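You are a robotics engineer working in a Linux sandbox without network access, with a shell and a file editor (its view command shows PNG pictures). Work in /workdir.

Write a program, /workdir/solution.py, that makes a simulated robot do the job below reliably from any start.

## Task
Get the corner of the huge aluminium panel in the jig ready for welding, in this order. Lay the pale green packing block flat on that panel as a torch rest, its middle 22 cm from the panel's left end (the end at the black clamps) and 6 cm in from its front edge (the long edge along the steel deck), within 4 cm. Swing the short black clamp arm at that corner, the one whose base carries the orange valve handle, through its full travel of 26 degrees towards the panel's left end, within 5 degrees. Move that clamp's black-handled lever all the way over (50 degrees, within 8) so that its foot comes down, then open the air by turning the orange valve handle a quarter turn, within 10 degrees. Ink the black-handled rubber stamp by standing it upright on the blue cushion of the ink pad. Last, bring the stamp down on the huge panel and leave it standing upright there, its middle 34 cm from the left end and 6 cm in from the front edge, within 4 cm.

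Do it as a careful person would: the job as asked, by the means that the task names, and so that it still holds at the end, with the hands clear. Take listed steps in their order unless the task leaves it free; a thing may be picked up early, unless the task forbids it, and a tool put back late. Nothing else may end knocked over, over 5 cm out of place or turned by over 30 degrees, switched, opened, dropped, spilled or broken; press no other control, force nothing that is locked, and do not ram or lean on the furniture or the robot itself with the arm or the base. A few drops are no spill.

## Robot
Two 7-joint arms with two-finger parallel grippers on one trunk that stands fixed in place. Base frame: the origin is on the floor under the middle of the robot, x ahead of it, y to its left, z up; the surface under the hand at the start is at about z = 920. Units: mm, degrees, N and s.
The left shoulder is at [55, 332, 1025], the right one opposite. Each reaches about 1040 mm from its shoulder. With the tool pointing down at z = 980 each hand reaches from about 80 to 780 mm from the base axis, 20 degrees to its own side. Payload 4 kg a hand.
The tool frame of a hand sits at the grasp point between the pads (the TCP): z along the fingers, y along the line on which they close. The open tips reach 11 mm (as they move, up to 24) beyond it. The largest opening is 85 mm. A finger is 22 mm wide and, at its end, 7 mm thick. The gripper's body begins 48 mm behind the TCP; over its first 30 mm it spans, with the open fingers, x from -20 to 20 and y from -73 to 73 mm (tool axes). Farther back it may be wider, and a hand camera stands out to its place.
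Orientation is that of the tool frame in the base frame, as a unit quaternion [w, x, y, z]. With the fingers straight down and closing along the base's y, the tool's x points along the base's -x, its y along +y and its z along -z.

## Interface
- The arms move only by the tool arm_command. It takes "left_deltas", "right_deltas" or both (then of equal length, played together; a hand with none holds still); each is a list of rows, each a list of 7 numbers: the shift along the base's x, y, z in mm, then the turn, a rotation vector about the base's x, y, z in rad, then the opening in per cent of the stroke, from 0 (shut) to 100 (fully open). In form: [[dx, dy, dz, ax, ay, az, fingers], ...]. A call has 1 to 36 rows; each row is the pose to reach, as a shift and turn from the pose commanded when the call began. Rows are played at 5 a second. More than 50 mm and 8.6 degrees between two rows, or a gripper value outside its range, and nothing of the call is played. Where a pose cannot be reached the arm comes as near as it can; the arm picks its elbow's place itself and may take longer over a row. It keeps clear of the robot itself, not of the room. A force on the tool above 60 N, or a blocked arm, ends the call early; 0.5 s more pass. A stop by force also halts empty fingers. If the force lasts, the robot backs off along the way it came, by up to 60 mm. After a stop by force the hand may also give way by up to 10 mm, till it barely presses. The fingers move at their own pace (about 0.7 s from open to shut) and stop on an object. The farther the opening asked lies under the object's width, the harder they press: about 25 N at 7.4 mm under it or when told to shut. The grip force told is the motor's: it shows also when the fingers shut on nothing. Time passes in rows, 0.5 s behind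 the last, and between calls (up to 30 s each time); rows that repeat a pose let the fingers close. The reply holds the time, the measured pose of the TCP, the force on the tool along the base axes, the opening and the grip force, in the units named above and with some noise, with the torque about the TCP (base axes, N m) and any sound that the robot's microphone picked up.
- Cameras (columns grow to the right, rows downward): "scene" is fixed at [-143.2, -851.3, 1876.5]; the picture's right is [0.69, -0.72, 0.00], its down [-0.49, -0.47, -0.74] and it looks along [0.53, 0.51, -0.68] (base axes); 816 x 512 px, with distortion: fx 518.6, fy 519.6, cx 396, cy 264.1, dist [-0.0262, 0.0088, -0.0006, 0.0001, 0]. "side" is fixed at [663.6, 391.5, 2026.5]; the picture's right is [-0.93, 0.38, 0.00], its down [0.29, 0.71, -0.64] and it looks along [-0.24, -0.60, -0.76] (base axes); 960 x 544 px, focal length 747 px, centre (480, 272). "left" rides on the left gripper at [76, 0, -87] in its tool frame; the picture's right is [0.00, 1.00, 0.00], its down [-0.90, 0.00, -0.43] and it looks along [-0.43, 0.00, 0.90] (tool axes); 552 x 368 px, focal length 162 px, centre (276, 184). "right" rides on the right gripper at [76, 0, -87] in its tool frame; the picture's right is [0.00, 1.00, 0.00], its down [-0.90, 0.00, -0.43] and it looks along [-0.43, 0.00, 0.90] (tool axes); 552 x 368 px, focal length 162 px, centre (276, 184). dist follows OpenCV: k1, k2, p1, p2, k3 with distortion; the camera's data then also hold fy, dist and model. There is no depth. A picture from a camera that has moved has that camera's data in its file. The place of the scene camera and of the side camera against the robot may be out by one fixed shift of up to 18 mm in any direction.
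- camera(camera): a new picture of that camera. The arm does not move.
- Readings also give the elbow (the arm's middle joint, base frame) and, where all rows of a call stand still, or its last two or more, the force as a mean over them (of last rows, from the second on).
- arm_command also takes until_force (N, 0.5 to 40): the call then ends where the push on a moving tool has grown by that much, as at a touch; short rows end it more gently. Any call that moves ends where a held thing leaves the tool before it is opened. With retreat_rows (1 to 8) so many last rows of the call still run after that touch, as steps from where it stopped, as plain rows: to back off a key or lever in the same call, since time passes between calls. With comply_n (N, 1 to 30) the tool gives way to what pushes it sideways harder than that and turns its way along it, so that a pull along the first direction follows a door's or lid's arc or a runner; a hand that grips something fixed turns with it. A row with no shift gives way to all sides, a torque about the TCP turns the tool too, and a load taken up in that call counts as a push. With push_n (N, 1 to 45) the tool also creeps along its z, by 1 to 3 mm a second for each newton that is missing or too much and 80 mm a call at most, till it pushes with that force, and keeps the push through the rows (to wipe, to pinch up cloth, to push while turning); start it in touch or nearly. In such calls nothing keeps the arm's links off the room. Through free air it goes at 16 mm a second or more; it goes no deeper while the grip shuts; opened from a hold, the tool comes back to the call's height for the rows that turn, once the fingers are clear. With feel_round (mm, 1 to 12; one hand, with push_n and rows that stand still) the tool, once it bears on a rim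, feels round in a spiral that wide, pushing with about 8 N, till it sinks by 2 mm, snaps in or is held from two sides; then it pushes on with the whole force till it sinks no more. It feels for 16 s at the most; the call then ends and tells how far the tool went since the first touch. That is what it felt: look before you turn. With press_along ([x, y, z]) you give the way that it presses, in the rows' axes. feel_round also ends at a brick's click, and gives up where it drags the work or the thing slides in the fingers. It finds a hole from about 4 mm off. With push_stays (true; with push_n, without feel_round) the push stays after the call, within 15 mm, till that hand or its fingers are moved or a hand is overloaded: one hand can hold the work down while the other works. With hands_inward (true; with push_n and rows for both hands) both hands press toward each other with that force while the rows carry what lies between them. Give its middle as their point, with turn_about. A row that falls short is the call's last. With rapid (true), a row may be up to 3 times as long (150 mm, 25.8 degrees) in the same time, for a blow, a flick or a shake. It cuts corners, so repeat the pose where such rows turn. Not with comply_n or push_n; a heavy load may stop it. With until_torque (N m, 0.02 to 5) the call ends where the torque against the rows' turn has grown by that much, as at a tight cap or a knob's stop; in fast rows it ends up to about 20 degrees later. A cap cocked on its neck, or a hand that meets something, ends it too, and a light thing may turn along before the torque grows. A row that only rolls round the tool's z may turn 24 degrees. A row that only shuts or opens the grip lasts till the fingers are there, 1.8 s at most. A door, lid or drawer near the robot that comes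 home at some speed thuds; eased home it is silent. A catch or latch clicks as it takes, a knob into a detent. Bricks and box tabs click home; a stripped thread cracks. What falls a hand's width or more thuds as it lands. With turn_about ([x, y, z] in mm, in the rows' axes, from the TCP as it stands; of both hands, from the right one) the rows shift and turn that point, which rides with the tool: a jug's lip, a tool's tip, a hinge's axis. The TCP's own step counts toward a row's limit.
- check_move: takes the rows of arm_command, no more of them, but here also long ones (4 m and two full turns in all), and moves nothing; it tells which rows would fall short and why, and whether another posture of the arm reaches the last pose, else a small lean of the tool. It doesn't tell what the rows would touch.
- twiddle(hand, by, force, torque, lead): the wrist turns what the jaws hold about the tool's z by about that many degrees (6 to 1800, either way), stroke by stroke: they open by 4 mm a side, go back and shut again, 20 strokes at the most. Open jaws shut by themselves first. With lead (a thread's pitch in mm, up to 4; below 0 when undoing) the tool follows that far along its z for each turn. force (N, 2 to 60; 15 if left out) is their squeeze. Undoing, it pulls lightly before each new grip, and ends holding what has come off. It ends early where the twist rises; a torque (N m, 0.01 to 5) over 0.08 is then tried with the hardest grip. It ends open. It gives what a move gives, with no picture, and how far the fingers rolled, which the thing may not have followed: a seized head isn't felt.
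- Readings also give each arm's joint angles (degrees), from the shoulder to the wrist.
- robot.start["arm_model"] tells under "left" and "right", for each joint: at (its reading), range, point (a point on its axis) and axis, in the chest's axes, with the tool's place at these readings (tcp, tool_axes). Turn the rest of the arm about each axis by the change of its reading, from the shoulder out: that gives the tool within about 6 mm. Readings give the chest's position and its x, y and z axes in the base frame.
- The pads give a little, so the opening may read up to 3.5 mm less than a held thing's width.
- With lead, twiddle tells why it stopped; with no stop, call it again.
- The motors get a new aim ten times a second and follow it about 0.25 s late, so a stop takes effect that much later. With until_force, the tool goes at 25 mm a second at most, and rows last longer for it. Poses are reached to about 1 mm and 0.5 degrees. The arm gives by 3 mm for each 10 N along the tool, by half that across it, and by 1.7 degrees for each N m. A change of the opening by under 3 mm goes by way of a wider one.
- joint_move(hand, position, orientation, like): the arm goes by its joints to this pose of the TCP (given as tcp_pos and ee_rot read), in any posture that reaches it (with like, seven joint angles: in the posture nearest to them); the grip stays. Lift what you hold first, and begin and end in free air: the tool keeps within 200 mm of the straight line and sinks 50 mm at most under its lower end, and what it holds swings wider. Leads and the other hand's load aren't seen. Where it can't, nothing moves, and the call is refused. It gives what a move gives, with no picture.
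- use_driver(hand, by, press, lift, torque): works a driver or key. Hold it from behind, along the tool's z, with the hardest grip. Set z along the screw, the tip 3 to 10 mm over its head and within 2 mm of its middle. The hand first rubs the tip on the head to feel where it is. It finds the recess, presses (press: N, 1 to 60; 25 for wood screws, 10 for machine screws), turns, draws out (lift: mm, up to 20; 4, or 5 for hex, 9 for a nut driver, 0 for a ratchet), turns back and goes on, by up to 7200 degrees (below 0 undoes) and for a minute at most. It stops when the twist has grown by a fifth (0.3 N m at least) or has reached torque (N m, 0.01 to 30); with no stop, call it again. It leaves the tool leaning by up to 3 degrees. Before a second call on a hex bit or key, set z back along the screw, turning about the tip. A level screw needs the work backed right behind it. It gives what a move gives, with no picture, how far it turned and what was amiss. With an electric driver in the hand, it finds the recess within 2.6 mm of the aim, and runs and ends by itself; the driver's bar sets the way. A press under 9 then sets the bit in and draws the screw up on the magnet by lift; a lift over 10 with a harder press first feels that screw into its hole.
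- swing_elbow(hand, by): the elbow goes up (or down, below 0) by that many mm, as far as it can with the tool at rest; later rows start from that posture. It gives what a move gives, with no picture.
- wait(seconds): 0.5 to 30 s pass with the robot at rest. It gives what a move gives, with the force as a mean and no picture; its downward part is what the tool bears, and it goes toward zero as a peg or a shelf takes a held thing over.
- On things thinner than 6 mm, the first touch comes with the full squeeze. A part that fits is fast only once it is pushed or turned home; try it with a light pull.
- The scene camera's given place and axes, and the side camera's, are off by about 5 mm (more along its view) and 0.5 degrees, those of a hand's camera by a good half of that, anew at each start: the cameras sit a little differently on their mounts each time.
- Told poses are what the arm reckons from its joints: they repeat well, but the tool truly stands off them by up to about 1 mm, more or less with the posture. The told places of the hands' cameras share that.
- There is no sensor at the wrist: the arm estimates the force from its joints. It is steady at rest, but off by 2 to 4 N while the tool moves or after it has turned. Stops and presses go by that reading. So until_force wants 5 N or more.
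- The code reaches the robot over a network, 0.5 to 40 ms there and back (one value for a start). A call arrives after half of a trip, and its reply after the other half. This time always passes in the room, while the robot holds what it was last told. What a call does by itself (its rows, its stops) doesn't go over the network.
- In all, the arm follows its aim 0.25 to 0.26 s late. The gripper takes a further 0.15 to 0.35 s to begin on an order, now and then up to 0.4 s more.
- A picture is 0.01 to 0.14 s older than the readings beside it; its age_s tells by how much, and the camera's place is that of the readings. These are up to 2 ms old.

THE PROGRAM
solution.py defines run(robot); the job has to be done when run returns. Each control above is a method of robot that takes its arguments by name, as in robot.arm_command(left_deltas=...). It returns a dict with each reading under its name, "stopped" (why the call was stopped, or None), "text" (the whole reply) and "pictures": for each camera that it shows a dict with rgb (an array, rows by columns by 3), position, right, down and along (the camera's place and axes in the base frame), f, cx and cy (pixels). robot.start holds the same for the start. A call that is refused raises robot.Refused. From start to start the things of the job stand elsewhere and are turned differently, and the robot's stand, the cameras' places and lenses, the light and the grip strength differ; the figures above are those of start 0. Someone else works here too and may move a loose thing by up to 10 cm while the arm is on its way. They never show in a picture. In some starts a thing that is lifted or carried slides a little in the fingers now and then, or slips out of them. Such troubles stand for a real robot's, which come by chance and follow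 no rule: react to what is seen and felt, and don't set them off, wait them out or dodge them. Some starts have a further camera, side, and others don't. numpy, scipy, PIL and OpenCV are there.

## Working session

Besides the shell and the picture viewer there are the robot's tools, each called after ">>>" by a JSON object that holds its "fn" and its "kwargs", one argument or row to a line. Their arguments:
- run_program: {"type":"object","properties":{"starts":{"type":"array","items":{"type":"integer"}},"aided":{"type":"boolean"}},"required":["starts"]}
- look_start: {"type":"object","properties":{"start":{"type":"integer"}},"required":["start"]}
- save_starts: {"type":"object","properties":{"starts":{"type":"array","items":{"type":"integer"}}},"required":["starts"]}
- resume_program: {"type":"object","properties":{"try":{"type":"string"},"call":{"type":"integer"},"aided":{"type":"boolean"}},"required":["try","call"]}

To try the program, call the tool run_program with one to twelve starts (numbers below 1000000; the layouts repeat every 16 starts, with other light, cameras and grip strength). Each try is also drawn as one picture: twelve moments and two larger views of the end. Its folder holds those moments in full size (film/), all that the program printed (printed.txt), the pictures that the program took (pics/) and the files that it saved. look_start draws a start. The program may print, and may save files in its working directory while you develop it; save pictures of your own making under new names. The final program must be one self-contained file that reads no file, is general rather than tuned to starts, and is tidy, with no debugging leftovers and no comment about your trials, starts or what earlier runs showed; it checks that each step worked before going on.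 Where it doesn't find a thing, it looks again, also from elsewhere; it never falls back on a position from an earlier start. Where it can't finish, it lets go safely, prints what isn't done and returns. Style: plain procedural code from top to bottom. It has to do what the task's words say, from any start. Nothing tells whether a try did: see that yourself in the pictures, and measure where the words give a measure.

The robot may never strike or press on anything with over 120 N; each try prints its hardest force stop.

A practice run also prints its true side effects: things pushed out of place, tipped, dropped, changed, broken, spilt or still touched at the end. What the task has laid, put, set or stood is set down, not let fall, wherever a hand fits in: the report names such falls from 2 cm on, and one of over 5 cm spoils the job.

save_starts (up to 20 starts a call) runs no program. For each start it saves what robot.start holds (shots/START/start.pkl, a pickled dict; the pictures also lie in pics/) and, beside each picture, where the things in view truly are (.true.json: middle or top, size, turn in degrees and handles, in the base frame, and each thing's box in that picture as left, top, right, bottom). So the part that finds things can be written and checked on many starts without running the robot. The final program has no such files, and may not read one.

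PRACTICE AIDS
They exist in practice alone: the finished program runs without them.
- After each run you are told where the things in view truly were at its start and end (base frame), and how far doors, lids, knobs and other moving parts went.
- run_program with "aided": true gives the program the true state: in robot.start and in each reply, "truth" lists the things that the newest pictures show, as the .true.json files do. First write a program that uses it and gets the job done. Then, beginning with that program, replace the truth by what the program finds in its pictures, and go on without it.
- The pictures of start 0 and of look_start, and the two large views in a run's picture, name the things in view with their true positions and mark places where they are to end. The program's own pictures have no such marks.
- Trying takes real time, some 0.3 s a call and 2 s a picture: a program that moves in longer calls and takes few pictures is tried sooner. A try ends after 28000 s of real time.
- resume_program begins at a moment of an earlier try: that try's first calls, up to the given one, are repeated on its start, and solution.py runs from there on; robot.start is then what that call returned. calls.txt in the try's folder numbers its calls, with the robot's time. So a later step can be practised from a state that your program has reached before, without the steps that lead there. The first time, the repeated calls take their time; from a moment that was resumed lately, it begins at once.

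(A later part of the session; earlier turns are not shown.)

>>> {"fn": "run_program", "kwargs": {
  "starts": [1008,1009,1010,1011,1012,1013,1014,1015]
}}

```text
start 1008: the program ran to its end; ended at 323 s after 162 calls; force stops 0; side effects: none; picture: runs/030_start1008/film.png
truly, at the start (base frame, mm): packing block middle [313.0, -569.0, 928.0], turned -161.0 degrees; large aluminium panel middle [1700.0, -1700.0, 895.0], turned -90.0 degrees; front short clamp arm middle [514.0, -240.0, 1123.0], turned to -26.0 degrees (shut 0.0, open -26.0); front short clamp lever middle [628.0, -343.0, 1215.0], turned to 0.0 degrees (shut 0.0, open 50.0); orange air valve lever middle [365.0, -153.0, 1111.0], turned to 0.0 degrees (shut 0.0, open 90.0); rubber stamp middle [470.0, -544.0, 957.0], turned 176.0 degrees; ink pad top [445.0, -776.0, 934.0], turned -31.0 degrees; front long clamp arm middle [448.0, 249.0, 1099.0], turned to 0.0 degrees (shut 0.0, open -55.0); front long clamp lever middle [484.0, 588.0, 1233.0], turned to 0.0 degrees (shut 0.0, open 70.0); ink pad middle [464.0, -745.0, 928.0], turned -31.0 degrees; front long clamp foot middle [448.0, 683.0, 1005.0], slid to 0.0 (shut 0.0, open 44.0); wire brush middle [59.0, -972.0, 940.0], turned -90.0 degrees
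truly, at the end (base frame, mm): packing block middle [727.0, -419.0, 951.0], turned -121.0 degrees; large aluminium panel middle [1700.0, -1700.0, 895.0], turned -90.0 degrees; front short clamp arm middle [524.0, -203.0, 1123.0], turned to -0.1 degrees (shut 0.0, open -26.0); front short clamp lever middle [699.0, -248.0, 1170.0], turned to 50.0 degrees (shut 0.0, open 50.0); orange air valve lever middle [337.0, -181.0, 1111.0], turned to 90.0 degrees (shut 0.0, open 90.0); rubber stamp middle [724.0, -538.0, 980.0], turned 150.0 degrees; ink pad top [445.0, -776.0, 934.0], turned -31.0 degrees; front long clamp arm middle [448.0, 249.0, 1099.0], turned to 0.0 degrees (shut 0.0, open -55.0); front long clamp lever middle [484.0, 588.0, 1233.0], turned to 0.0 degrees (shut 0.0, open 70.0); front long clamp foot middle [448.0, 683.0, 1005.0], slid to 0.0 (shut 0.0, open 44.0); front short clamp foot middle [721.0, -213.0, 964.0], slid to 42.6 (shut 0.0, open 44.0); ink pad middle [464.0, -745.0, 928.0], turned -31.0 degrees
truly, parts that move: front short clamp arm turns from 0 (shut) to -26 (open) degrees: -26 at the start, -26 to 0 on the way, -0.1 at the end; front short clamp lever turns from 0 (shut) to 50 (open) degrees: 0 at the start, 0 to 50 on the way, 50 at the end; orange air valve lever turns from 0 (shut) to 90 (open) degrees: 0 at the start, 0 to 90 on the way, 90 at the end; front long clamp arm turns from 0 (shut) to -55 (open) degrees: 0 at the start, 0 to 0 on the way, 0 at the end; front long clamp lever turns from 0 (shut) to 70 (open) degrees: 0 at the start, 0 to 0 on the way, 0 at the end; front long clamp foot slides from 0 (shut) to 44 (open) mm: 0 at the start, 0 to 0 on the way, 0 at the end; front short clamp foot slides from 0 (shut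) to 44 (open) mm: 0 at the start, 0 to 42.6 on the way, 42.6 at the end
Done: find the jig
Done: lay the packing block on the panel
Done: swing the short clamp arm
Done: move the clamp's lever over
Done: open the air valve
Done: ink the stamp
Done: stand the stamp on the panel
Done: confirm that block and stamp are in place

start 1009: the program ran to its end; ended at 408 s after 177 calls; force stops 0; side effects: none; picture: runs/030_start1009/film.png
truly, at the start (base frame, mm): packing block middle [505.0, 1041.0, 928.0], turned -61.0 degrees; large aluminium panel middle [-850.0, 2150.0, 895.0], turned 90.0 degrees; front short clamp arm middle [336.0, 690.0, 1123.0], turned to -26.0 degrees (shut 0.0, open -26.0); front short clamp lever middle [222.0, 793.0, 1215.0], turned to 0.0 degrees (shut 0.0, open 50.0); orange air valve lever middle [485.0, 603.0, 1111.0], turned to 0.0 degrees (shut 0.0, open 90.0); rubber stamp middle [358.0, 1092.0, 957.0], turned -67.0 degrees; ink pad top [393.0, 1225.0, 934.0], turned -54.0 degrees; front long clamp foot middle [402.0, -233.0, 1005.0], slid to 0.0 (shut 0.0, open 44.0); front long clamp lever middle [366.0, -138.0, 1233.0], turned to 0.0 degrees (shut 0.0, open 70.0); front short clamp foot middle [163.0, 785.0, 1007.0], slid to 0.0 (shut 0.0, open 44.0)
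truly, at the end (base frame, mm): packing block middle [125.0, 870.0, 951.0], turned -89.0 degrees; large aluminium panel middle [-850.0, 2150.0, 895.0], turned 90.0 degrees; front short clamp arm middle [326.0, 654.0, 1123.0], turned to -0.7 degrees (shut 0.0, open -26.0); front short clamp lever middle [152.0, 701.0, 1170.0], turned to 50.0 degrees (shut 0.0, open 50.0); orange air valve lever middle [513.0, 631.0, 1111.0], turned to 90.0 degrees (shut 0.0, open 90.0); rubber stamp middle [128.0, 990.0, 980.0], turned -56.0 degrees; ink pad top [393.0, 1225.0, 934.0], turned -54.0 degrees; front long clamp foot middle [402.0, -233.0, 1005.0], slid to 0.0 (shut 0.0, open 44.0); front long clamp lever middle [366.0, -138.0, 1233.0], turned to 0.0 degrees (shut 0.0, open 70.0); front short clamp foot middle [129.0, 666.0, 964.0], slid to 42.6 (shut 0.0, open 44.0)
truly, parts that move: front short clamp arm turns from 0 (shut) to -26 (open) degrees: -26 at the start, -26 to 0 on the way, -0.7 at the end; front short clamp lever turns from 0 (shut) to 50 (open) degrees: 0 at the start, 0 to 50 on the way, 50 at the end; orange air valve lever turns from 0 (shut) to 90 (open) degrees: 0 at the start, 0 to 90 on the way, 90 at the end; front long clamp foot slides from 0 (shut) to 44 (open) mm: 0 at the start, 0 to 0 on the way, 0 at the end; front long clamp lever turns from 0 (shut) to 70 (open) degrees: 0 at the start, 0 to 0 on the way, 0 at the end; front short clamp foot slides from 0 (shut) to 44 (open) mm: 0 at the start, 0 to 42.6 on the way, 42.6 at the end; front long clamp arm turns from 0 (shut) to -55 (open) degrees: 0 at the start, 0 to 0 on the way, 0 at the end
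Done: find the jig
Done: lay the packing block on the panel
Done: swing the short clamp arm
Done: move the clamp's lever over
Done: open the air valve
Done: ink the stamp
Done: stand the stamp on the panel
Done: confirm that block and stamp are in place

start 1010: the program ran to its end; ended at 321 s after 164 calls; force stops 0; side effects: none; picture: runs/030_start1010/film.png
truly, at the start (base frame, mm): packing block middle [210.0, -573.0, 928.0], turned -146.0 degrees; large aluminium panel middle [1600.0, -1700.0, 895.0], turned -90.0 degrees; front short clamp arm middle [414.0, -240.0, 1123.0], turned to -26.0 degrees (shut 0.0, open -26.0); front short clamp lever middle [528.0, -343.0, 1215.0], turned to 0.0 degrees (shut 0.0, open 50.0); orange air valve lever middle [265.0, -153.0, 1111.0], turned to 0.0 degrees (shut 0.0, open 90.0); rubber stamp middle [396.0, -596.0, 957.0], turned -29.0 degrees; ink pad top [344.0, -712.0, 934.0], turned -127.0 degrees; front long clamp arm middle [348.0, 249.0, 1099.0], turned to 0.0 degrees (shut 0.0, open -55.0); ink pad middle [373.0, -734.0, 928.0], turned -127.0 degrees; front long clamp lever middle [384.0, 588.0, 1233.0], turned to 0.0 degrees (shut 0.0, open 70.0); front long clamp foot middle [348.0, 683.0, 1005.0], slid to 0.0 (shut 0.0, open 44.0); wire brush middle [-41.0, -968.0, 940.0], turned -90.0 degrees; aluminium test panel middle [190.0, -1060.0, 931.0], turned -87.0 degrees
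truly, at the end (base frame, mm): packing block middle [622.0, -417.0, 951.0], turned -121.0 degrees; large aluminium panel middle [1600.0, -1700.0, 895.0], turned -90.0 degrees; front short clamp arm middle [424.0, -203.0, 1123.0], turned to -0.0 degrees (shut 0.0, open -26.0); front short clamp lever middle [599.0, -247.0, 1170.0], turned to 50.0 degrees (shut 0.0, open 50.0); orange air valve lever middle [237.0, -181.0, 1111.0], turned to 90.0 degrees (shut 0.0, open 90.0); rubber stamp middle [624.0, -537.0, 980.0], turned -149.0 degrees; ink pad top [344.0, -712.0, 934.0], turned -127.0 degrees; front long clamp arm middle [348.0, 249.0, 1099.0], turned to 0.0 degrees (shut 0.0, open -55.0); front long clamp lever middle [384.0, 588.0, 1233.0], turned to 0.0 degrees (shut 0.0, open 70.0); front short clamp foot middle [621.0, -212.0, 964.0], slid to 42.6 (shut 0.0, open 44.0); ink pad middle [373.0, -734.0, 928.0], turned -127.0 degrees; front long clamp foot middle [348.0, 683.0, 1005.0], slid to 0.0 (shut 0.0, open 44.0)
truly, parts that move: front short clamp arm turns from 0 (shut) to -26 (open) degrees: -26 at the start, -26 to 0 on the way, -0 at the end; front short clamp lever turns from 0 (shut) to 50 (open) degrees: 0 at the start, 0 to 50 on the way, 50 at the end; orange air valve lever turns from 0 (shut) to 90 (open) degrees: 0 at the start, 0 to 90 on the way, 90 at the end; front long clamp arm turns from 0 (shut) to -55 (open) degrees: 0 at the start, 0 to 0 on the way, 0 at the end; front long clamp lever turns from 0 (shut) to 70 (open) degrees: 0 at the start, 0 to 0 on the way, 0 at the end; front long clamp foot slides from 0 (shut) to 44 (open) mm: 0 at the start, 0 to 0 on the way, 0 at the end; front short clamp foot slides from 0 (shut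) to 44 (open) mm: 0 at the start, 0 to 42.6 on the way, 42.6 at the end
Done: find the jig
Done: lay the packing block on the panel
Done: swing the short clamp arm
Done: move the clamp's lever over
Done: open the air valve
Done: ink the stamp
Done: stand the stamp on the panel
Done: confirm that block and stamp are in place

start 1011: the program ran to its end; ended at 302 s after 147 calls; force stops 0; side effects: none; picture: runs/030_start1011/film.png
truly, at the start (base frame, mm): packing block middle [226.0, -631.0, 928.0], turned 73.0 degrees; large aluminium panel middle [1600.0, -1700.0, 895.0], turned -90.0 degrees; front short clamp arm middle [414.0, -240.0, 1123.0], turned to -26.0 degrees (shut 0.0, open -26.0); front short clamp lever middle [528.0, -343.0, 1215.0], turned to 0.0 degrees (shut 0.0, open 50.0); orange air valve lever middle [265.0, -153.0, 1111.0], turned to 0.0 degrees (shut 0.0, open 90.0); rubber stamp middle [373.0, -579.0, 957.0], turned -168.0 degrees; ink pad top [296.0, -812.0, 934.0], turned -61.0 degrees; front long clamp arm middle [348.0, 249.0, 1099.0], turned to 0.0 degrees (shut 0.0, open -55.0); ink pad middle [328.0, -794.0, 928.0], turned -61.0 degrees; front long clamp lever middle [384.0, 588.0, 1233.0], turned to 0.0 degrees (shut 0.0, open 70.0); front long clamp foot middle [348.0, 683.0, 1005.0], slid to 0.0 (shut 0.0, open 44.0); aluminium test panel middle [190.0, -1060.0, 931.0], turned -87.0 degrees
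truly, at the end (base frame, mm): packing block middle [628.0, -421.0, 951.0], turned 60.0 degrees; large aluminium panel middle [1600.0, -1700.0, 895.0], turned -90.0 degrees; front short clamp arm middle [424.0, -204.0, 1123.0], turned to -0.3 degrees (shut 0.0, open -26.0); front short clamp lever middle [598.0, -249.0, 1170.0], turned to 50.0 degrees (shut 0.0, open 50.0); orange air valve lever middle [237.0, -181.0, 1111.0], turned to 90.0 degrees (shut 0.0, open 90.0); rubber stamp middle [624.0, -539.0, 980.0], turned 149.0 degrees; ink pad top [296.0, -812.0, 934.0], turned -61.0 degrees; front long clamp arm middle [348.0, 249.0, 1099.0], turned to 0.0 degrees (shut 0.0, open -55.0); front long clamp lever middle [384.0, 588.0, 1233.0], turned to 0.0 degrees (shut 0.0, open 70.0); front short clamp foot middle [621.0, -214.0, 964.0], slid to 42.6 (shut 0.0, open 44.0); front long clamp foot middle [348.0, 683.0, 1005.0], slid to 0.0 (shut 0.0, open 44.0)
truly, parts that move: front short clamp arm turns from 0 (shut) to -26 (open) degrees: -26 at the start, -26 to 0 on the way, -0.3 at the end; front short clamp lever turns from 0 (shut) to 50 (open) degrees: 0 at the start, 0 to 50 on the way, 50 at the end; orange air valve lever turns from 0 (shut) to 90 (open) degrees: 0 at the start, 0 to 90 on the way, 90 at the end; front long clamp arm turns from 0 (shut) to -55 (open) degrees: 0 at the start, 0 to 0 on the way, 0 at the end; front long clamp lever turns from 0 (shut) to 70 (open) degrees: 0 at the start, 0 to 0 on the way, 0 at the end; front long clamp foot slides from 0 (shut) to 44 (open) mm: 0 at the start, 0 to 0 on the way, 0 at the end; front short clamp foot slides from 0 (shut) to 44 (open) mm: 0 at the start, 0 to 42.6 on the way, 42.6 at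 the end
Done: find the jig
Done: lay the packing block on the panel
Done: swing the short clamp arm
Done: move the clamp's lever over
Done: open the air valve
Done: ink the stamp
Done: stand the stamp on the panel
Done: confirm that block and stamp are in place

start 1012: the program ran to its end; ended at 311 s after 154 calls; force stops 0; side effects: none; picture: runs/030_start1012/film.png
truly, at the start (base frame, mm): packing block middle [240.0, -574.0, 928.0], turned 8.0 degrees; large aluminium panel middle [1600.0, -1650.0, 895.0], turned -90.0 degrees; front short clamp arm middle [414.0, -190.0, 1123.0], turned to -26.0 degrees (shut 0.0, open -26.0); front short clamp lever middle [528.0, -293.0, 1215.0], turned to 0.0 degrees (shut 0.0, open 50.0); orange air valve lever middle [265.0, -103.0, 1111.0], turned to 0.0 degrees (shut 0.0, open 90.0); rubber stamp middle [372.0, -532.0, 957.0], turned -176.0 degrees; ink pad top [339.0, -735.0, 934.0], turned -111.0 degrees; front long clamp arm middle [348.0, 299.0, 1099.0], turned to 0.0 degrees (shut 0.0, open -55.0); front short clamp foot middle [587.0, -285.0, 1007.0], slid to 0.0 (shut 0.0, open 44.0)
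truly, at the end (base frame, mm): packing block middle [624.0, -371.0, 951.0], turned 61.0 degrees; large aluminium panel middle [1600.0, -1650.0, 895.0], turned -90.0 degrees; front short clamp arm middle [424.0, -153.0, 1123.0], turned to -0.1 degrees (shut 0.0, open -26.0); front short clamp lever middle [599.0, -198.0, 1170.0], turned to 50.0 degrees (shut 0.0, open 50.0); orange air valve lever middle [237.0, -131.0, 1111.0], turned to 90.0 degrees (shut 0.0, open 90.0); rubber stamp middle [623.0, -492.0, 980.0], turned -147.0 degrees; ink pad top [339.0, -735.0, 934.0], turned -111.0 degrees; front long clamp arm middle [348.0, 299.0, 1099.0], turned to 0.0 degrees (shut 0.0, open -55.0); front short clamp foot middle [621.0, -163.0, 964.0], slid to 42.6 (shut 0.0, open 44.0); ink pad middle [373.0, -748.0, 928.0], turned -111.0 degrees
truly, parts that move: front short clamp arm turns from 0 (shut) to -26 (open) degrees: -26 at the start, -26 to 0 on the way, -0.1 at the end; front short clamp lever turns from 0 (shut) to 50 (open) degrees: 0 at the start, 0 to 50 on the way, 50 at the end; orange air valve lever turns from 0 (shut) to 90 (open) degrees: 0 at the start, 0 to 90 on the way, 90 at the end; front long clamp arm turns from 0 (shut) to -55 (open) degrees: 0 at the start, 0 to 0 on the way, 0 at the end; front short clamp foot slides from 0 (shut) to 44 (open) mm: 0 at the start, 0 to 42.6 on the way, 42.6 at the end
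Done: find the jig
Done: lay the packing block on the panel
Done: swing the short clamp arm
Done: move the clamp's lever over
Done: open the air valve
Done: ink the stamp
Done: stand the stamp on the panel
Done: confirm that block and stamp are in place

start 1013: the program ran to its end; ended at 301 s after 144 calls; force stops 0; side effects: none; picture: runs/030_start1013/film.png
truly, at the start (base frame, mm): packing block middle [305.0, -575.0, 928.0], turned -77.0 degrees; large aluminium panel middle [1650.0, -1700.0, 895.0], turned -90.0 degrees; front short clamp arm middle [464.0, -240.0, 1123.0], turned to -26.0 degrees (shut 0.0, open -26.0); front short clamp lever middle [578.0, -343.0, 1215.0], turned to 0.0 degrees (shut 0.0, open 50.0); orange air valve lever middle [315.0, -153.0, 1111.0], turned to 0.0 degrees (shut 0.0, open 90.0); rubber stamp middle [399.0, -566.0, 957.0], turned -159.0 degrees; ink pad top [251.0, -735.0, 934.0], turned -171.0 degrees; front long clamp arm middle [398.0, 249.0, 1099.0], turned to 0.0 degrees (shut 0.0, open -55.0); ink pad middle [256.0, -771.0, 928.0], turned -171.0 degrees; front long clamp lever middle [434.0, 588.0, 1233.0], turned to 0.0 degrees (shut 0.0, open 70.0); front long clamp foot middle [398.0, 683.0, 1005.0], slid to 0.0 (shut 0.0, open 44.0); wire brush middle [9.0, -984.0, 940.0], turned -90.0 degrees
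truly, at the end (base frame, mm): packing block middle [673.0, -424.0, 951.0], turned -91.0 degrees; large aluminium panel middle [1650.0, -1700.0, 895.0], turned -90.0 degrees; front short clamp arm middle [474.0, -203.0, 1123.0], turned to -0.0 degrees (shut 0.0, open -26.0); front short clamp lever middle [649.0, -247.0, 1170.0], turned to 50.0 degrees (shut 0.0, open 50.0); orange air valve lever middle [287.0, -181.0, 1111.0], turned to 90.0 degrees (shut 0.0, open 90.0); rubber stamp middle [670.0, -541.0, 980.0], turned -177.0 degrees; ink pad top [251.0, -735.0, 934.0], turned -171.0 degrees; front long clamp arm middle [398.0, 249.0, 1099.0], turned to 0.0 degrees (shut 0.0, open -55.0); front long clamp lever middle [434.0, 588.0, 1233.0], turned to 0.0 degrees (shut 0.0, open 70.0); front short clamp foot middle [671.0, -212.0, 964.0], slid to 42.6 (shut 0.0, open 44.0); front long clamp foot middle [398.0, 683.0, 1005.0], slid to 0.0 (shut 0.0, open 44.0)
truly, parts that move: front short clamp arm turns from 0 (shut) to -26 (open) degrees: -26 at the start, -26 to 0 on the way, -0 at the end; front short clamp lever turns from 0 (shut) to 50 (open) degrees: 0 at the start, 0 to 50 on the way, 50 at the end; orange air valve lever turns from 0 (shut) to 90 (open) degrees: 0 at the start, 0 to 90 on the way, 90 at the end; front long clamp arm turns from 0 (shut) to -55 (open) degrees: 0 at the start, 0 to 0 on the way, 0 at the end; front long clamp lever turns from 0 (shut) to 70 (open) degrees: 0 at the start, 0 to 0 on the way, 0 at the end; front long clamp foot slides from 0 (shut) to 44 (open) mm: 0 at the start, 0 to 0 on the way, 0 at the end; front short clamp foot slides from 0 (shut) to 44 (open) mm: 0 at the start, 0 to 42.6 on the way, 42.6 at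 the end
Done: find the jig
Done: lay the packing block on the panel
Done: swing the short clamp arm
Done: move the clamp's lever over
Done: open the air valve
Done: ink the stamp
Done: stand the stamp on the panel
Done: confirm that block and stamp are in place

start 1014: the program ran to its end; ended at 287 s after 142 calls; force stops 0; side effects: none; picture: runs/030_start1014/film.png
truly, at the start (base frame, mm): packing block middle [241.0, -545.0, 928.0], turned 113.0 degrees; large aluminium panel middle [1600.0, -1700.0, 895.0], turned -90.0 degrees; front short clamp arm middle [414.0, -240.0, 1123.0], turned to -26.0 degrees (shut 0.0, open -26.0); front short clamp lever middle [528.0, -343.0, 1215.0], turned to 0.0 degrees (shut 0.0, open 50.0); orange air valve lever middle [265.0, -153.0, 1111.0], turned to 0.0 degrees (shut 0.0, open 90.0); rubber stamp middle [352.0, -571.0, 957.0], turned 60.0 degrees; ink pad top [354.0, -771.0, 934.0], turned 80.0 degrees; front long clamp arm middle [348.0, 249.0, 1099.0], turned to 0.0 degrees (shut 0.0, open -55.0); ink pad middle [318.0, -765.0, 928.0], turned 80.0 degrees; front long clamp lever middle [384.0, 588.0, 1233.0], turned to 0.0 degrees (shut 0.0, open 70.0); front long clamp foot middle [348.0, 683.0, 1005.0], slid to 0.0 (shut 0.0, open 44.0); aluminium test panel middle [190.0, -1060.0, 931.0], turned -87.0 degrees
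truly, at the end (base frame, mm): packing block middle [626.0, -420.0, 951.0], turned 59.0 degrees; large aluminium panel middle [1600.0, -1700.0, 895.0], turned -90.0 degrees; front short clamp arm middle [424.0, -203.0, 1123.0], turned to -0.0 degrees (shut 0.0, open -26.0); front short clamp lever middle [599.0, -247.0, 1170.0], turned to 50.0 degrees (shut 0.0, open 50.0); orange air valve lever middle [237.0, -181.0, 1111.0], turned to 90.0 degrees (shut 0.0, open 90.0); rubber stamp middle [624.0, -539.0, 980.0], turned 31.0 degrees; ink pad top [354.0, -771.0, 934.0], turned 80.0 degrees; front long clamp arm middle [348.0, 249.0, 1099.0], turned to 0.0 degrees (shut 0.0, open -55.0); front long clamp lever middle [384.0, 588.0, 1233.0], turned to 0.0 degrees (shut 0.0, open 70.0); front short clamp foot middle [621.0, -212.0, 964.0], slid to 42.6 (shut 0.0, open 44.0); front long clamp foot middle [348.0, 683.0, 1005.0], slid to 0.0 (shut 0.0, open 44.0); ink pad middle [318.0, -765.0, 928.0], turned 80.0 degrees
truly, parts that move: front short clamp arm turns from 0 (shut) to -26 (open) degrees: -26 at the start, -26 to 0 on the way, -0 at the end; front short clamp lever turns from 0 (shut) to 50 (open) degrees: 0 at the start, 0 to 50 on the way, 50 at the end; orange air valve lever turns from 0 (shut) to 90 (open) degrees: 0 at the start, 0 to 90 on the way, 90 at the end; front long clamp arm turns from 0 (shut) to -55 (open) degrees: 0 at the start, 0 to 0 on the way, 0 at the end; front long clamp lever turns from 0 (shut) to 70 (open) degrees: 0 at the start, 0 to 0 on the way, 0 at the end; front long clamp foot slides from 0 (shut) to 44 (open) mm: 0 at the start, 0 to 0 on the way, 0 at the end; front short clamp foot slides from 0 (shut) to 44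 (open) mm: 0 at the start, 0 to 42.6 on the way, 42.6 at the end
Done: find the jig
Done: lay the packing block on the panel
Done: swing the short clamp arm
Done: move the clamp's lever over
Done: open the air valve
Done: ink the stamp
Done: stand the stamp on the panel
Done: confirm that block and stamp are in place

start 1015: the program ran to its end; ended at 516 s after 237 calls; force stops 0; side effects: none; picture: runs/030_start1015/film.png
truly, at the start (base frame, mm): packing block middle [187.0, -662.0, 928.0], turned -111.0 degrees; large aluminium panel middle [1600.0, -1650.0, 895.0], turned -90.0 degrees; front short clamp arm middle [414.0, -190.0, 1123.0], turned to -26.0 degrees (shut 0.0, open -26.0); front short clamp lever middle [528.0, -293.0, 1215.0], turned to 0.0 degrees (shut 0.0, open 50.0); orange air valve lever middle [265.0, -103.0, 1111.0], turned to 0.0 degrees (shut 0.0, open 90.0); rubber stamp middle [380.0, -472.0, 957.0], turned -90.0 degrees; ink pad top [329.0, -711.0, 934.0], turned 12.0 degrees; front long clamp arm middle [348.0, 299.0, 1099.0], turned to 0.0 degrees (shut 0.0, open -55.0); ink pad middle [321.0, -676.0, 928.0], turned 12.0 degrees; front long clamp lever middle [384.0, 638.0, 1233.0], turned to 0.0 degrees (shut 0.0, open 70.0); wire brush middle [-41.0, -857.0, 940.0], turned -90.0 degrees; aluminium test panel middle [190.0, -1010.0, 931.0], turned -87.0 degrees; front long clamp foot middle [348.0, 733.0, 1005.0], slid to 0.0 (shut 0.0, open 44.0); aluminium test panel middle [400.0, -990.0, 931.0], turned -94.0 degrees
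truly, at the end (base frame, mm): packing block middle [627.0, -368.0, 951.0], turned -120.0 degrees; large aluminium panel middle [1600.0, -1650.0, 895.0], turned -90.0 degrees; front short clamp arm middle [424.0, -153.0, 1123.0], turned to -0.0 degrees (shut 0.0, open -26.0); front short clamp lever middle [599.0, -197.0, 1170.0], turned to 50.0 degrees (shut 0.0, open 50.0); orange air valve lever middle [237.0, -131.0, 1111.0], turned to 90.0 degrees (shut 0.0, open 90.0); rubber stamp middle [623.0, -489.0, 980.0], turned -175.0 degrees; ink pad top [328.0, -711.0, 934.0], turned 12.0 degrees; front long clamp arm middle [348.0, 299.0, 1099.0], turned to 0.0 degrees (shut 0.0, open -55.0); front long clamp lever middle [384.0, 638.0, 1233.0], turned to 0.0 degrees (shut 0.0, open 70.0); front short clamp foot middle [621.0, -162.0, 964.0], slid to 42.6 (shut 0.0, open 44.0); front long clamp foot middle [348.0, 733.0, 1005.0], slid to 0.0 (shut 0.0, open 44.0)
truly, parts that move: front short clamp arm turns from 0 (shut) to -26 (open) degrees: -26 at the start, -26 to 0 on the way, -0 at the end; front short clamp lever turns from 0 (shut) to 50 (open) degrees: 0 at the start, 0 to 50 on the way, 50 at the end; orange air valve lever turns from 0 (shut) to 90 (open) degrees: 0 at the start, 0 to 90 on the way, 90 at the end; front long clamp arm turns from 0 (shut) to -55 (open) degrees: 0 at the start, 0 to 0 on the way, 0 at the end; front long clamp lever turns from 0 (shut) to 70 (open) degrees: 0 at the start, 0 to 0 on the way, 0 at the end; front long clamp foot slides from 0 (shut) to 44 (open) mm: 0 at the start, 0 to 0 on the way, 0 at the end; front short clamp foot slides from 0 (shut) to 44 (open) mm: 0 at the start, 0 to 42.6 on the way, 42.6 at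 the end
Done: find the jig
Done: lay the packing block on the panel
Done: swing the short clamp arm
Done: move the clamp's lever over
Done: open the air valve
Done: ink the stamp
Done: stand the stamp on the panel
Done: confirm that block and stamp are in place
```

View /workdir/runs/030_start1015/film.png

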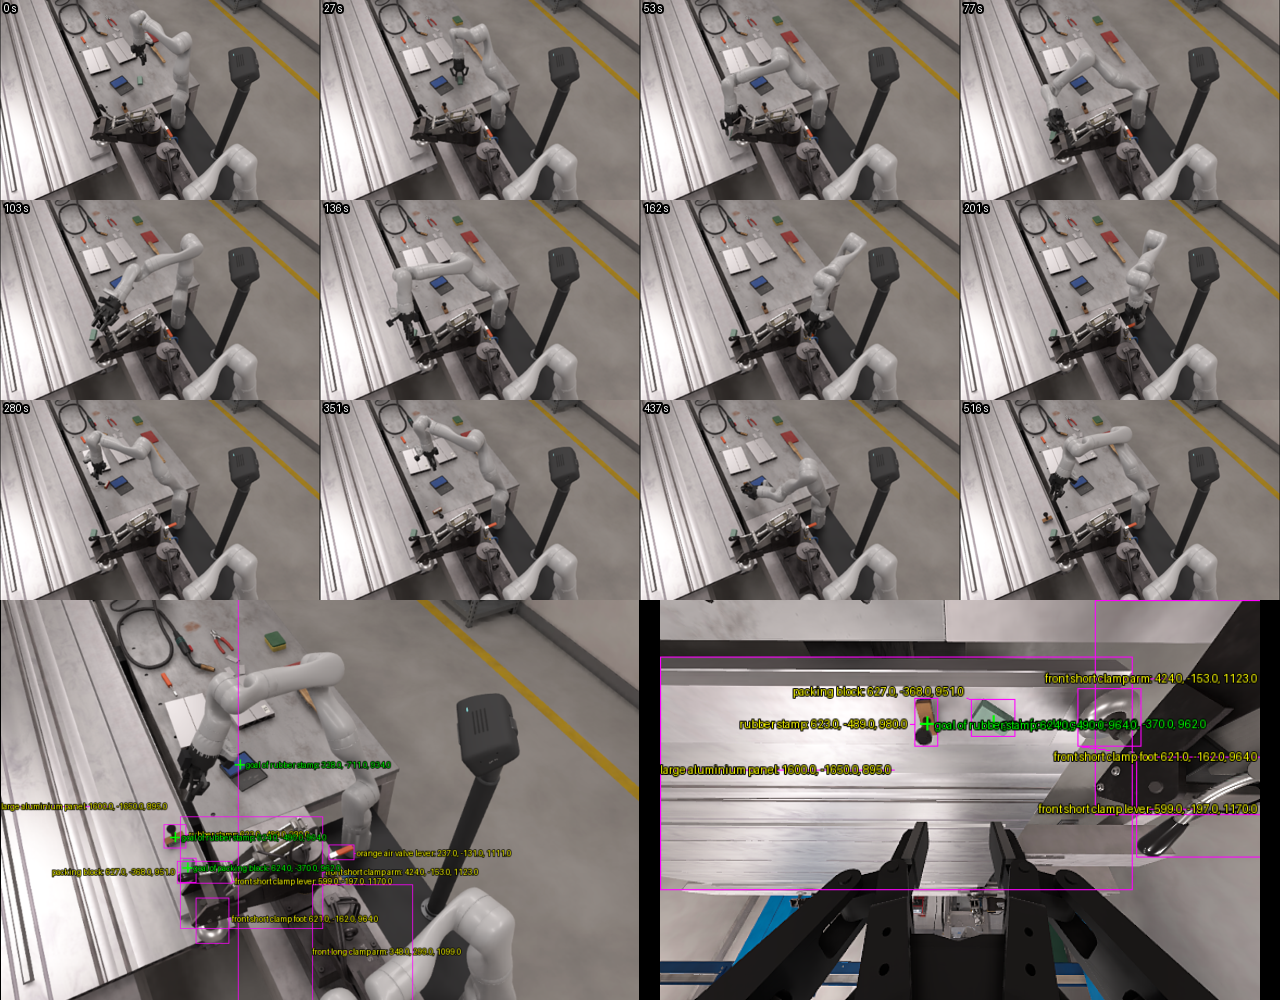

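```bash
cd /workdir && ls runs/030_start1015 runs/030_start1015/pics | head -80; head -20 runs/030_start1015/calls.txt | cut -c1-200; grep -il "thud" runs/030_*/calls.txt
```

```text
runs/030_start1015:
calls.txt
film
film.png
pics
printed.txt
solution.py

runs/030_start1015/pics:
000_left.json
000_left.png
000_right.json
000_right.png
000_scene.json
000_scene.png
000_side.json
000_side.png
003_right.json
003_right.png
004_right.json
004_right.png
005_right.json
005_right.png
010_right.json
010_right.png
013_right.json
013_right.png
015_right.json
015_right.png
017_right.json
017_right.png
042_right.json
042_right.png
098_right.json
098_right.png
119_right.json
119_right.png
120_right.json
120_right.png
121_scene.json
121_scene.png
128_right.json
128_right.png
129_right.json
129_right.png
134_right.json
134_right.png
136_right.json
136_right.png
138_right.json
138_right.png
140_right.json
140_right.png
149_right.json
149_right.png
150_right.json
150_right.png
154_right.json
154_right.png
156_right.json
156_right.png
158_right.json
158_right.png
160_right.json
160_right.png
176_right.json
176_right.png
177_scene.json
177_scene.png
178_side.json
178_side.png
182_right.json
182_right.png
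183_right.json
183_right.png
194_right.json
194_right.png
196_right.json
196_right.png
198_right.json
1 8.1 s arm_command
2 8.1 s camera
3 8.6 s camera
4 9.1 s camera
5 14.3 s arm_command
6 16.8 s arm_command
7 18.7 s arm_command
8 18.7 s camera
9 21.4 s arm_command
10 21.5 s camera
11 23.0 s arm_command
12 23.0 s camera
13 24.6 s arm_command
14 24.6 s camera
15 27.0 s arm_command
16 28.1 s arm_command
17 29.4 s arm_command
18 30.6 s arm_command
19 31.7 s arm_command
20 32.8 s arm_command
```

```bash
cd /workdir && cat runs/030_start1015/pics/149_right.json | head -c 600; echo; cat > dev/sheet.py <<'E'
import sys, glob, cv2, numpy as np, os
run=sys.argv[1]; lo=int(sys.argv[2]) if len(sys.argv)>2 else 0; hi=int(sys.argv[3]) if len(sys.argv)>3 else 9999
fs=[f for f in sorted(glob.glob(f'runs/{run}/pics/*.png')) if lo<=int(os.path.basename(f)[:3])<=hi and ('left' in f or 'right' in f)]
ims=[]
for f in fs:
    im=cv2.imread(f)[0:300,96:456]; im=cv2.resize(im,(264,220)); cv2.putText(im,os.path.basename(f)[:3],(3,16),0,0.6,(0,255,255),2); ims.append(im)
while len(ims)%6: ims.append(np.zeros_like(ims[0]))
cv2.imwrite('/tmp/v.png',np.vstack([np.hstack(ims[i:i+6]) for i in range(0,len(ims),6)]))
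E
python3 dev/sheet.py 030_start1015 119
```

```text
{"position": [444.9, -739.3, 1184.6], "right": [-0.6329, -0.7743, -0.0006], "down": [-0.7004, 0.5722, 0.4265], "along": [-0.3299, 0.2703, -0.9045], "f": 162.4, "cx": 276.0, "cy": 184.0, "age_s": 0.041}
```

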